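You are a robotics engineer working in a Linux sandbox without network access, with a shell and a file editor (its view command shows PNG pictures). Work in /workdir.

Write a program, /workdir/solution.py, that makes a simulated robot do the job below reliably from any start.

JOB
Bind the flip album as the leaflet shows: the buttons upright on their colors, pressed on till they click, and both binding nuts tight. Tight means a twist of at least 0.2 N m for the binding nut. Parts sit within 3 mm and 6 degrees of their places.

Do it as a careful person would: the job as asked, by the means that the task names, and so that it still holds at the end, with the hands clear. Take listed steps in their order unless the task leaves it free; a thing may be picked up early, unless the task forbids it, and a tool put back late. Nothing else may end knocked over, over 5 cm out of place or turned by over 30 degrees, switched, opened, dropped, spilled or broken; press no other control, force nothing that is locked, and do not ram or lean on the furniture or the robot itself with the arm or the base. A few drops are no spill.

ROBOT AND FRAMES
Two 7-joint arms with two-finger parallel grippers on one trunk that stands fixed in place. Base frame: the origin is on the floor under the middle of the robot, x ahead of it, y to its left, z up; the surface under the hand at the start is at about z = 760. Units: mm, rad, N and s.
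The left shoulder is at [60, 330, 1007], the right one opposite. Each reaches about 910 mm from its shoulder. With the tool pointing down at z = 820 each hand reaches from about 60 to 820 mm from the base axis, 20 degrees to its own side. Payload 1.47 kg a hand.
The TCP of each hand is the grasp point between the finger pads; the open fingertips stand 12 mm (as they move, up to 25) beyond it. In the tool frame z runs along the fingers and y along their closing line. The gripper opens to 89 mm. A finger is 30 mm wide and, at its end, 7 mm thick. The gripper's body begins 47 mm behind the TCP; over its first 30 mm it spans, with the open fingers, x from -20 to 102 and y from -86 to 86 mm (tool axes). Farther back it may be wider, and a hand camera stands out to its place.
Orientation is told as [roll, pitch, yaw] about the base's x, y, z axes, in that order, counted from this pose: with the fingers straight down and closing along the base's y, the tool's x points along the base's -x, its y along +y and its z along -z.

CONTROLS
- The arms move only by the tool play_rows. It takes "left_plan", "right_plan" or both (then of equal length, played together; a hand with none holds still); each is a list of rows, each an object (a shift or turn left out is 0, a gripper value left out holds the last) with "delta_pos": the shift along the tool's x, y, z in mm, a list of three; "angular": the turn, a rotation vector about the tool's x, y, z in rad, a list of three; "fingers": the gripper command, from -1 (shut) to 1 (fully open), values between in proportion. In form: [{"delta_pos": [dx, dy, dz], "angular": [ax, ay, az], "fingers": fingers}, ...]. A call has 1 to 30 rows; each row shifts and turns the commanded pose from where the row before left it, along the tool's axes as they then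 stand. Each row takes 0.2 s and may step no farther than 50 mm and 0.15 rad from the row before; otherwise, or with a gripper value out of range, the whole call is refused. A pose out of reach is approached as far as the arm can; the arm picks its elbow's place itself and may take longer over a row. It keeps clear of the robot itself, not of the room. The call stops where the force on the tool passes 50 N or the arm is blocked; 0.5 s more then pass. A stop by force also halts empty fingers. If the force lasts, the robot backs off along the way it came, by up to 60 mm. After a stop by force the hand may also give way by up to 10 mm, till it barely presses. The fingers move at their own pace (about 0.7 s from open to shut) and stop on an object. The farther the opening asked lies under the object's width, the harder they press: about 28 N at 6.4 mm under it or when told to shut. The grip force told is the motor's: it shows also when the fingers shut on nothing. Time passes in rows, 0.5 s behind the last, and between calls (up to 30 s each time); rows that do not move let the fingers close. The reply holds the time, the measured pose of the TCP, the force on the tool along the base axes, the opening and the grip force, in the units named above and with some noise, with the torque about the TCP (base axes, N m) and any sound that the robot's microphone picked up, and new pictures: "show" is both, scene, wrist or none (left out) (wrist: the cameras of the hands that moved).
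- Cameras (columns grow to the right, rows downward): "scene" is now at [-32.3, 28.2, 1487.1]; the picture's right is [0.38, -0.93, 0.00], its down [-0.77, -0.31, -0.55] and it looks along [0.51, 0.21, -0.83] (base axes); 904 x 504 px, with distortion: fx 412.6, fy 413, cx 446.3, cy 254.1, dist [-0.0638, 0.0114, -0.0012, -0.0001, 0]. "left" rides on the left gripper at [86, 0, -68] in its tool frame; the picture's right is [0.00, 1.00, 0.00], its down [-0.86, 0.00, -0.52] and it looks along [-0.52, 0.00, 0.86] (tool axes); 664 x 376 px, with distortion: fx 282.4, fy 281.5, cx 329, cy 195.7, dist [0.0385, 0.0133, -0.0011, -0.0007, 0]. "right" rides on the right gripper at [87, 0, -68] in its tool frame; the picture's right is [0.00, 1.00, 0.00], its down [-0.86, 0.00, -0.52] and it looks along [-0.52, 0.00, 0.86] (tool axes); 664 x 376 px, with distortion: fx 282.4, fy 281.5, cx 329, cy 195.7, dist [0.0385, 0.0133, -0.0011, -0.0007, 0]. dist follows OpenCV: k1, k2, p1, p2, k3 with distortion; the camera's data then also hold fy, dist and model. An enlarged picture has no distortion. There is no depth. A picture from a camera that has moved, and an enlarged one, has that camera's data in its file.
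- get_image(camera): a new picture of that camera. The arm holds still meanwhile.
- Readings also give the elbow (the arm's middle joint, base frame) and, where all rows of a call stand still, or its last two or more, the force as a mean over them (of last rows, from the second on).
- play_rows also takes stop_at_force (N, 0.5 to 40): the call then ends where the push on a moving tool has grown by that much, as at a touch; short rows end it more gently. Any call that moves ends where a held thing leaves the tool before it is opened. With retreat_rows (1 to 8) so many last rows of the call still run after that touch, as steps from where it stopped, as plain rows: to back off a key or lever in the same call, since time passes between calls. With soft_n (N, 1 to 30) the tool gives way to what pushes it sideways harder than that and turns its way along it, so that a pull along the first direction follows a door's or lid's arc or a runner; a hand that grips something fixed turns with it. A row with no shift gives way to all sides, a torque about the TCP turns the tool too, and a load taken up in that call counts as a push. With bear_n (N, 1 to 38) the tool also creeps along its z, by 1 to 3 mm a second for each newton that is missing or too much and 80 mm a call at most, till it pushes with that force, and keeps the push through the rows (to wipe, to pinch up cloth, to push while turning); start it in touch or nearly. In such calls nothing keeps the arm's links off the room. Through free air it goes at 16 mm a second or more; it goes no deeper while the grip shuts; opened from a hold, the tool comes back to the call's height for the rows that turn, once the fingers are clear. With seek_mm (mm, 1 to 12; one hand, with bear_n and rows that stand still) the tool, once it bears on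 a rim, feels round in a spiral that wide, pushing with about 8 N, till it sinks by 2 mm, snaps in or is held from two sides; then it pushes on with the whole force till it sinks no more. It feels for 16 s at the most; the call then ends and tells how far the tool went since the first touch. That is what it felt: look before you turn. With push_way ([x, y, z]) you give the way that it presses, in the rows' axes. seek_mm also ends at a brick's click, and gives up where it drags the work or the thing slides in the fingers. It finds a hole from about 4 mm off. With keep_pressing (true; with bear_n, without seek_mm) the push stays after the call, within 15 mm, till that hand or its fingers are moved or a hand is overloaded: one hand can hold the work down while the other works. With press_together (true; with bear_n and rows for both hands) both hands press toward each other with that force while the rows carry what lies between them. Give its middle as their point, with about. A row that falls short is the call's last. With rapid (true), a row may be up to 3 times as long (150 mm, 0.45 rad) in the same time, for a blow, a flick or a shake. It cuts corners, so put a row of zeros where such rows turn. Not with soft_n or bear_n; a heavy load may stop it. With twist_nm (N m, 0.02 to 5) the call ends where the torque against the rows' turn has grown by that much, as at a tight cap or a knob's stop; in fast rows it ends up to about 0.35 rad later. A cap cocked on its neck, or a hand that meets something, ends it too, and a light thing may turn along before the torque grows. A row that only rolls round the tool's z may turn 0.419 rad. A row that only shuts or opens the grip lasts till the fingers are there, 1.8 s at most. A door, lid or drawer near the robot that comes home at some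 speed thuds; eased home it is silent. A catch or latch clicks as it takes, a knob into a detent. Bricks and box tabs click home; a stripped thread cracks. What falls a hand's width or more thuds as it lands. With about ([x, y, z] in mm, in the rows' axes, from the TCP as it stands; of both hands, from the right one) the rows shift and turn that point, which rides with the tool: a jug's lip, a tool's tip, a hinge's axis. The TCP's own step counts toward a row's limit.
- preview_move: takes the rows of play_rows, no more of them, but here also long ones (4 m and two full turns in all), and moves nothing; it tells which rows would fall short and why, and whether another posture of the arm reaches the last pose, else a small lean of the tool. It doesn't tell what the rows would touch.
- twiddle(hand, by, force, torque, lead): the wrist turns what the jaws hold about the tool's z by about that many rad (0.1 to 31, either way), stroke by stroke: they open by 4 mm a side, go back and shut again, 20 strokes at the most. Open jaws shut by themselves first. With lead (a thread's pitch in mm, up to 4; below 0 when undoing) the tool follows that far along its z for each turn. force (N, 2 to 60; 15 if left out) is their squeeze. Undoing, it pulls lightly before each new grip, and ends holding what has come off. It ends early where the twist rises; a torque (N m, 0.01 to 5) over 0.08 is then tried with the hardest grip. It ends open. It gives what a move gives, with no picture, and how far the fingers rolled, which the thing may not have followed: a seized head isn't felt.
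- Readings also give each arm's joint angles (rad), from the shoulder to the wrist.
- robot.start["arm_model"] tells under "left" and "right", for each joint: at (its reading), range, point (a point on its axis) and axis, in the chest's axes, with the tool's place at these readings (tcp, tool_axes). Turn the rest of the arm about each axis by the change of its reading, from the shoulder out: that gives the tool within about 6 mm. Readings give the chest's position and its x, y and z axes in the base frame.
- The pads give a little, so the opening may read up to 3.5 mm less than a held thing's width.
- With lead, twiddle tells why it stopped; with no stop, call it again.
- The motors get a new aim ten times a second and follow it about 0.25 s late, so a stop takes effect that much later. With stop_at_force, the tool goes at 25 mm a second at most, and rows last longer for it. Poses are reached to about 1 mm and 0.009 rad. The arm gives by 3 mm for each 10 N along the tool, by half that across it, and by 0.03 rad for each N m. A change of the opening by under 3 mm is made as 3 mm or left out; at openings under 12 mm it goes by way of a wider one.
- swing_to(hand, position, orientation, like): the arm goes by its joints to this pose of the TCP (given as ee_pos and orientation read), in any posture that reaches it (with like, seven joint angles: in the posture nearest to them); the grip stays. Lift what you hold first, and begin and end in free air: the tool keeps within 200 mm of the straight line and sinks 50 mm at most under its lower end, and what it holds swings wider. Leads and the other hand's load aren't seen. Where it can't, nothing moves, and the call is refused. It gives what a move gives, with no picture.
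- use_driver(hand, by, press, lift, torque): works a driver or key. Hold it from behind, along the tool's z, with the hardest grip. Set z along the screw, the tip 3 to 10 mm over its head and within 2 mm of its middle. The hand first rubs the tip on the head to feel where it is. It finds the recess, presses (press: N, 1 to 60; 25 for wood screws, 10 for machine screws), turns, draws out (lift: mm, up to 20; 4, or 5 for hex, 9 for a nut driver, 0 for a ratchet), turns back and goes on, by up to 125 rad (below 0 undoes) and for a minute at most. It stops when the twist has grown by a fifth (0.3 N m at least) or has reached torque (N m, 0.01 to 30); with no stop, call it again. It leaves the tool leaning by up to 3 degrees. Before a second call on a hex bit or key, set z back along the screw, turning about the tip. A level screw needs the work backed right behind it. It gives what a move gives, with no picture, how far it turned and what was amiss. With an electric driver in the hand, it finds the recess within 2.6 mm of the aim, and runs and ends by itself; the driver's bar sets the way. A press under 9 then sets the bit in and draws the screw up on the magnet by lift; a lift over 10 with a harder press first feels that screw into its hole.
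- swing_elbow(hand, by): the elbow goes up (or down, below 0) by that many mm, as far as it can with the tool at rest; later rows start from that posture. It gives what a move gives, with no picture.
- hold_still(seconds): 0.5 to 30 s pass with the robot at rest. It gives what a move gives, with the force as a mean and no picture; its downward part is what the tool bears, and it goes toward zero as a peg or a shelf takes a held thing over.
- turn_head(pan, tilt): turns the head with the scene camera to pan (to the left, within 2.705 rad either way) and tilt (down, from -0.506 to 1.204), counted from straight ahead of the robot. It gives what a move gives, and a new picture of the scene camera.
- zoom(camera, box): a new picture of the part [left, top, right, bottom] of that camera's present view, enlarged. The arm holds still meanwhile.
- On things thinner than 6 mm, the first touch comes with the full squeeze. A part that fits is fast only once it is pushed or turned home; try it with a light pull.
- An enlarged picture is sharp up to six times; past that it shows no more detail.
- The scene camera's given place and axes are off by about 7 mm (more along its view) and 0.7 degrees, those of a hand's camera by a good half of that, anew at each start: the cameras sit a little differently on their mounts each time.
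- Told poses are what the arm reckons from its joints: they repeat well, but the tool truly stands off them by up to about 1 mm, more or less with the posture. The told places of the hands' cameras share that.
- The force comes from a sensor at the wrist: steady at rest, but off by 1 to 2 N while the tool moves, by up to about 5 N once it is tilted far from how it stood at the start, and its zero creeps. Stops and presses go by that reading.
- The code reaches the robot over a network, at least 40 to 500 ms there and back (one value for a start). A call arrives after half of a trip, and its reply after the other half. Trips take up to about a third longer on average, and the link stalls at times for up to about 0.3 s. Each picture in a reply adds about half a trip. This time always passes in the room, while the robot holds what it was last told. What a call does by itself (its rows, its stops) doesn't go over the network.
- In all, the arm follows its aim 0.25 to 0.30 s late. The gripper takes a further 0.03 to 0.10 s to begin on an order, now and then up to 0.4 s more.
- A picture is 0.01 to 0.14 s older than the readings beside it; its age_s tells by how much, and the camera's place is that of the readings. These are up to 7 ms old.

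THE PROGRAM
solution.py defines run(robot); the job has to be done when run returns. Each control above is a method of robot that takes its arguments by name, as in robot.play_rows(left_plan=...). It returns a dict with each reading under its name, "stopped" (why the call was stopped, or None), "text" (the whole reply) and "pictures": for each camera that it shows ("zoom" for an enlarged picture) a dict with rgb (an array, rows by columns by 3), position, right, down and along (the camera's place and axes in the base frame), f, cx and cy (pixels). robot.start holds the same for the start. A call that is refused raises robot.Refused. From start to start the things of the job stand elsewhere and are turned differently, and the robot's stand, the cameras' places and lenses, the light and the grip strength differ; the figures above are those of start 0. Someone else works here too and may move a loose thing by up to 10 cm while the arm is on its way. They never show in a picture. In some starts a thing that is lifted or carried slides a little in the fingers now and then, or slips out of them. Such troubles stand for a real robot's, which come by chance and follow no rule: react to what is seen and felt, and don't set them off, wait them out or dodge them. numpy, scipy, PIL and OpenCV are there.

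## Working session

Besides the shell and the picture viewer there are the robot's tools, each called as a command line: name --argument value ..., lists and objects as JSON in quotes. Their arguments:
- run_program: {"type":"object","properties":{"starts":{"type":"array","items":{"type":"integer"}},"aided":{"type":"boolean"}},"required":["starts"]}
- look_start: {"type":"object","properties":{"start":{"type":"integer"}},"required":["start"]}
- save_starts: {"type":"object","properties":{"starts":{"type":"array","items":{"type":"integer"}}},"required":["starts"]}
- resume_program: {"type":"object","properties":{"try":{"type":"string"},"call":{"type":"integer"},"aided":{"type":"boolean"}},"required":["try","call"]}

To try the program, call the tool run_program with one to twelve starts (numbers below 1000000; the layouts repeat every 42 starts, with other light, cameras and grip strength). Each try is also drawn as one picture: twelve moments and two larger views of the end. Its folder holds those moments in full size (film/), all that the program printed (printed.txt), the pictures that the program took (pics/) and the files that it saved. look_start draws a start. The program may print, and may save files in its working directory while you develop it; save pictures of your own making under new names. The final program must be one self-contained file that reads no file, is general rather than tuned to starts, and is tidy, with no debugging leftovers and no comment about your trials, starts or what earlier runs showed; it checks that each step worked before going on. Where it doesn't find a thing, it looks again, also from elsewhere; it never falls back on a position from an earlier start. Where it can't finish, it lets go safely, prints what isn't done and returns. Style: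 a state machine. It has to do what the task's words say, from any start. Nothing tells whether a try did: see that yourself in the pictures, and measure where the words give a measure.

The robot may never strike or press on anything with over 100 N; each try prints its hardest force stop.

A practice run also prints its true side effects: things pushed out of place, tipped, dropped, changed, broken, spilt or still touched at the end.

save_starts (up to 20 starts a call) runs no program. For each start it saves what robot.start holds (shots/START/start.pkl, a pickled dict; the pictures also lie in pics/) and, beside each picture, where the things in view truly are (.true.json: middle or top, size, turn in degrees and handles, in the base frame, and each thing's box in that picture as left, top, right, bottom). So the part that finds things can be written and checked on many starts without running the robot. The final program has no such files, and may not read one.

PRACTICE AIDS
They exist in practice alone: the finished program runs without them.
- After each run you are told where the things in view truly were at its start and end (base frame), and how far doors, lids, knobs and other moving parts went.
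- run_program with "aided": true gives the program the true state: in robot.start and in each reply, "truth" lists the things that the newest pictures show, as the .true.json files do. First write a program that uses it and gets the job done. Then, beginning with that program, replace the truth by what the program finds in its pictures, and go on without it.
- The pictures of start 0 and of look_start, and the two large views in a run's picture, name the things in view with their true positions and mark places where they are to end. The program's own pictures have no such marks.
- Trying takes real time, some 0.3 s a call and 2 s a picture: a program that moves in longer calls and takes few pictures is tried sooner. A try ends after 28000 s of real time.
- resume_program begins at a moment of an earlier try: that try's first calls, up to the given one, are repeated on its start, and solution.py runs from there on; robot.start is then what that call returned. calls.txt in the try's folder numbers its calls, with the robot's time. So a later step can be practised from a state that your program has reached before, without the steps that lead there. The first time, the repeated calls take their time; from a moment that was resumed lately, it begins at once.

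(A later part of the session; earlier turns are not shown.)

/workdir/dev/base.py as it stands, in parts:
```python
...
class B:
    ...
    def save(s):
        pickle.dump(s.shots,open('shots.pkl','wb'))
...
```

View /workdir/runs/072_start33/film.png

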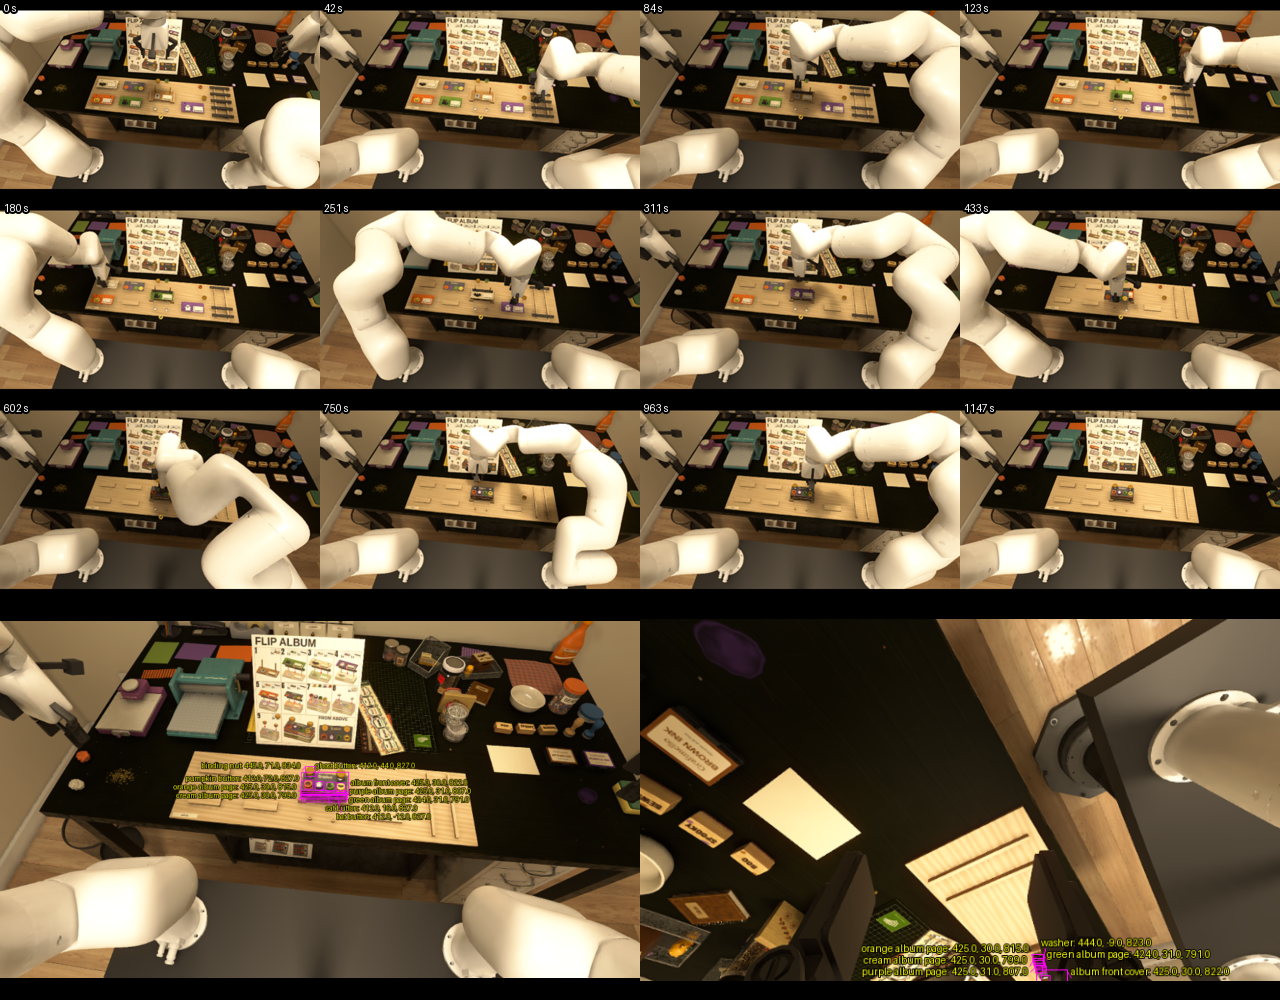

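```bash
cd /workdir; for s in 30 31 32 33 34 35 36 37 38 39 40 41; do echo $s $(ls runs/072_start$s/pics/*.png | tail -5 | xargs -n1 basename) "|" $(ls runs/072_start$s/film | tail -3); done
python3 - <<'E'
import glob
from PIL import Image, ImageDraw
W,H=480,300
M=Image.new('RGB',(W*4,H*3))
for i,s in enumerate(range(30,42)):
    f=sorted(glob.glob(f'/workdir/runs/072_start{s}/pics/*.png'))[-1]
    im=Image.open(f).convert('RGB'); print(f,im.size)
    im.thumbnail((W,H))
    ImageDraw.Draw(im).text((4,4),f'{s} '+f.split('/')[-1],fill=(255,255,0))
    M.paste(im,((i%4)*W,(i//4)*H))
M.save('/workdir/dev/final_montage.png')
E
```

```text
30 580_zoom.png 582_zoom.png 591_zoom.png 592_zoom.png 633_zoom.png | 09_855s.png 10_1090s.png 11_1261s.png
31 585_zoom.png 587_zoom.png 596_zoom.png 597_zoom.png 673_zoom.png | 09_984s.png 10_1245s.png 11_1395s.png
32 641_zoom.png 643_zoom.png 651_zoom.png 652_zoom.png 726_zoom.png | 09_1146s.png 10_1378s.png 11_1643s.png
33 535_zoom.png 537_zoom.png 546_zoom.png 547_zoom.png 595_zoom.png | 09_750s.png 10_963s.png 11_1147s.png
34 533_zoom.png 535_zoom.png 544_zoom.png 545_zoom.png 586_zoom.png | 09_738s.png 10_944s.png 11_1118s.png
35 589_zoom.png 593_zoom.png 601_zoom.png 602_zoom.png 644_zoom.png | 09_885s.png 10_1137s.png 11_1315s.png
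36 599_zoom.png 614_zoom.png 622_zoom.png 623_zoom.png 665_zoom.png | 09_1051s.png 10_1283s.png 11_1490s.png
37 569_zoom.png 571_zoom.png 580_zoom.png 581_zoom.png 656_zoom.png | 09_997s.png 10_1178s.png 11_1320s.png
38 549_zoom.png 551_zoom.png 561_zoom.png 562_zoom.png 601_zoom.png | 09_801s.png 10_1017s.png 11_1222s.png
39 561_zoom.png 575_zoom.png 584_zoom.png 585_zoom.png 630_zoom.png | 09_962s.png 10_1147s.png 11_1345s.png
40 581_zoom.png 585_zoom.png 593_zoom.png 594_zoom.png 635_zoom.png | 09_879s.png 10_1109s.png 11_1295s.png
41 649_zoom.png 651_zoom.png 660_zoom.png 661_zoom.png 735_zoom.png | 09_998s.png 10_1281s.png 11_1546s.png
/workdir/runs/072_start30/pics/633_zoom.png (664, 377)
/workdir/runs/072_start31/pics/673_zoom.png (664, 377)
/workdir/runs/072_start32/pics/726_zoom.png (664, 377)
/workdir/runs/072_start33/pics/595_zoom.png (664, 377)
/workdir/runs/072_start34/pics/586_zoom.png (664, 377)
/workdir/runs/072_start35/pics/644_zoom.png (664, 377)
/workdir/runs/072_start36/pics/665_zoom.png (664, 377)
/workdir/runs/072_start37/pics/656_zoom.png (664, 377)
/workdir/runs/072_start38/pics/601_zoom.png (664, 377)
/workdir/runs/072_start39/pics/630_zoom.png (664, 377)
/workdir/runs/072_start40/pics/635_zoom.png (664, 377)
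/workdir/runs/072_start41/pics/735_zoom.png (664, 377)
```

View /workdir/dev/final_montage.png

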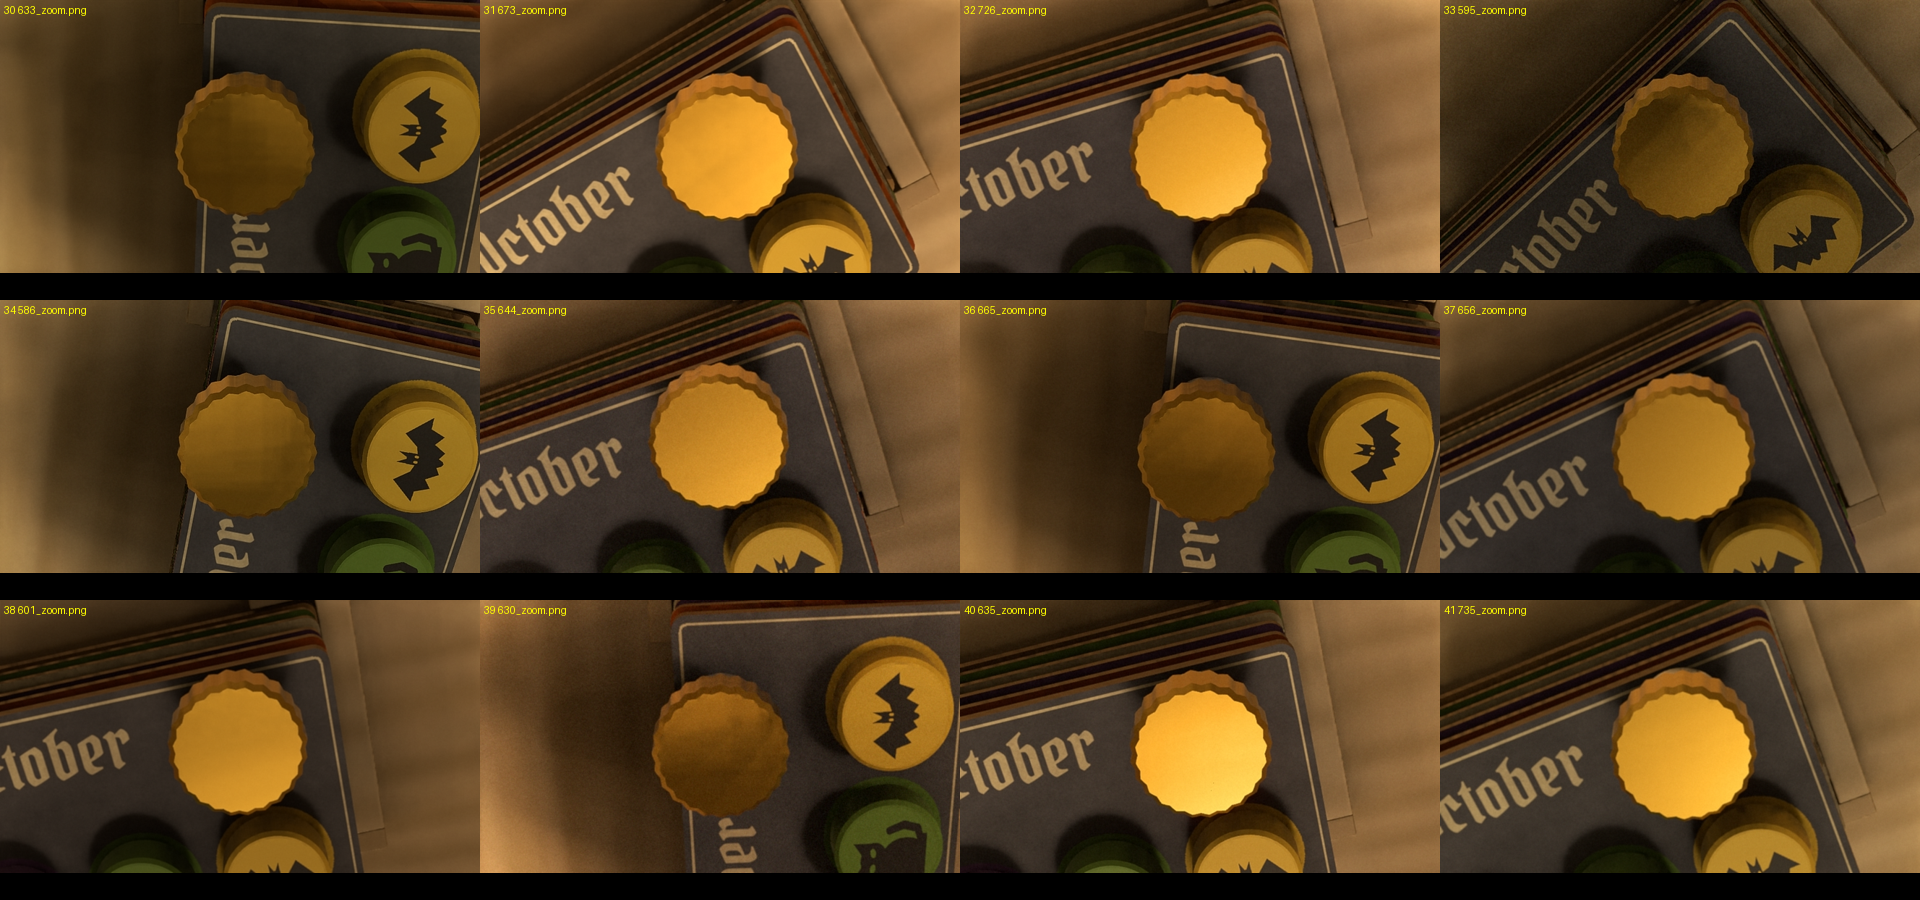

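```bash
cd /workdir; tail -25 runs/072_start33/calls.txt | cut -c1-260
python3 - <<'E'
import glob, cv2, numpy as np
from PIL import Image, ImageDraw
W,H=480,300
M=Image.new('RGB',(W*4,H*3))
import os
for i,s in enumerate(range(30,42)):
    L=open(f'/workdir/runs/072_start{s}/calls.txt').read().splitlines()
    tw=[k for k,l in enumerate(L) if 'twiddle' in l]
    zs=[k for k,l in enumerate(L) if 'zoom' in l]
    # first zoom after the first group of twiddle calls
    k=min(z for z in zs if z>tw[0])
    print(s,len(tw),L[k][:80])
E
ls runs/072_start33/film; grep -n "0.23\|TIGHT" solution.py
```

```text
519 1121.1 s play_rows
520 1122.1 s play_rows
521 1122.9 s play_rows
522 1123.8 s play_rows
523 1124.7 s play_rows
524 1125.5 s play_rows
525 1126.3 s play_rows
526 1127.2 s play_rows
527 1128.2 s play_rows
528 1129.0 s play_rows
529 1129.8 s play_rows
530 1130.7 s play_rows
531 1131.5 s play_rows
532 1132.3 s play_rows
533 1133.2 s play_rows
534 1134.2 s play_rows
535 1135.0 s play_rows
536 1135.8 s play_rows
537 1136.7 s play_rows
538 1137.7 s play_rows
539 1138.7 s play_rows
540 1140.6 s play_rows
541 1140.7 s zoom
542 1146.5 s play_rows
543 1147.4 s swing_to
30 4 526 1056.2 s zoom
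31 6 531 1128.3 s zoom
32 6 590 1381.6 s zoom
33 4 484 935.3 s zoom
34 4 482 915.1 s zoom
35 4 534 1099.3 s zoom
36 4 502 1144.9 s zoom
37 6 517 1064.9 s zoom
38 4 484 980.4 s zoom
39 4 493 1058.0 s zoom
40 4 528 1076.4 s zoom
41 6 593 1283.5 s zoom
00_0s.png
01_42s.png
02_84s.png
03_123s.png
04_180s.png
05_251s.png
06_311s.png
07_433s.png
08_602s.png
09_750s.png
10_963s.png
11_1147s.png
37:NUT_TWIST, LEAST_TWIST = 0.28, 0.23  # the twist that a nut is given, and the least that counts as tight
```

```bash
cd /workdir; python3 - <<'E'
import glob
from PIL import Image, ImageDraw
W,H=480,280
M=Image.new('RGB',(W*4,H*3))
for i,s in enumerate(range(30,42)):
    fs=sorted(glob.glob(f'/workdir/runs/072_start{s}/pics/*.png'))
    n=[int(f.split('/')[-1][:3]) for f in fs]
    g=[k for k in range(1,len(n)) if n[k]-n[k-1]>=33]
    print(s,[(n[k-1],n[k]) for k in g])
    f=fs[g[-2]]
    im=Image.open(f).convert('RGB'); im.thumbnail((W,H))
    ImageDraw.Draw(im).text((4,4),f'{s} '+f.split('/')[-1],fill=(255,255,0))
    M.paste(im,((i%4)*W,(i//4)*H))
M.save('/workdir/dev/final_montage_first_nut.png')
E
grep -n "LEAST_TWIST" solution.py
```

```text
30 [(534, 580), (592, 633)]
31 [(509, 585), (597, 673)]
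32 [(566, 641), (652, 726)]
33 [(491, 535), (547, 595)]
34 [(489, 533), (545, 586)]
35 [(544, 589), (602, 644)]
36 [(516, 557), (623, 665)]
37 [(494, 569), (581, 656)]
38 [(496, 538), (562, 601)]
39 [(501, 545), (585, 630)]
40 [(536, 581), (594, 635)]
41 [(574, 649), (661, 735)]
37:NUT_TWIST, LEAST_TWIST = 0.28, 0.23  # the twist that a nut is given, and the least that counts as tight
1922:            self.fast = twist >= LEAST_TWIST
```

View /workdir/dev/final_montage_first_nut.png

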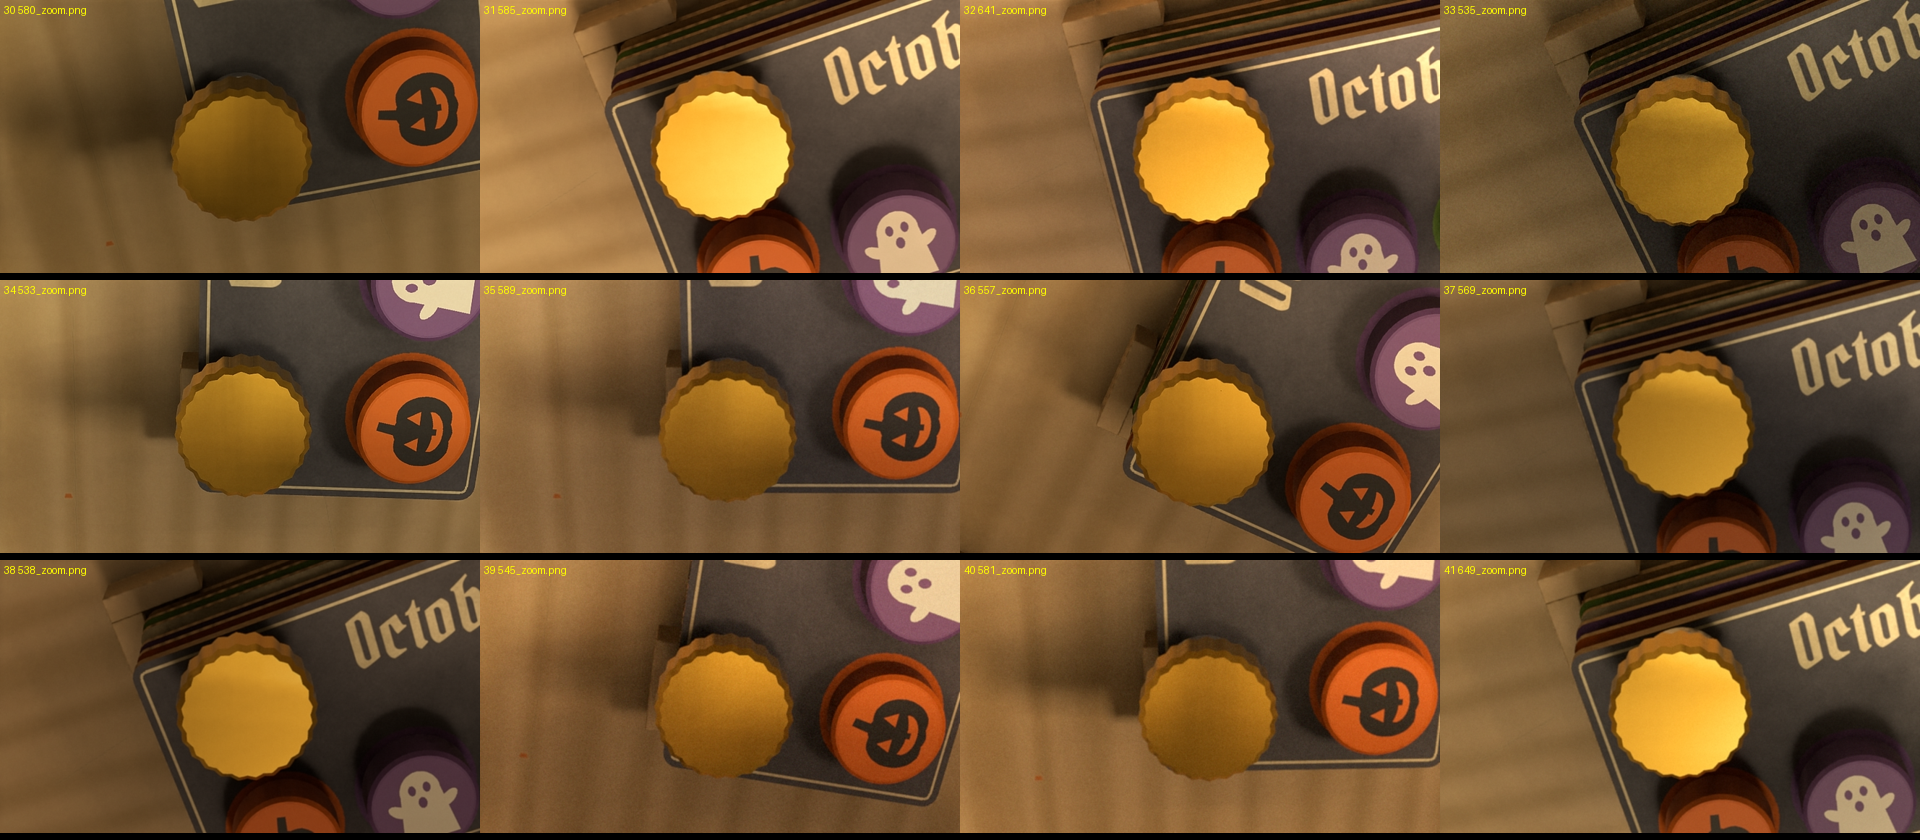

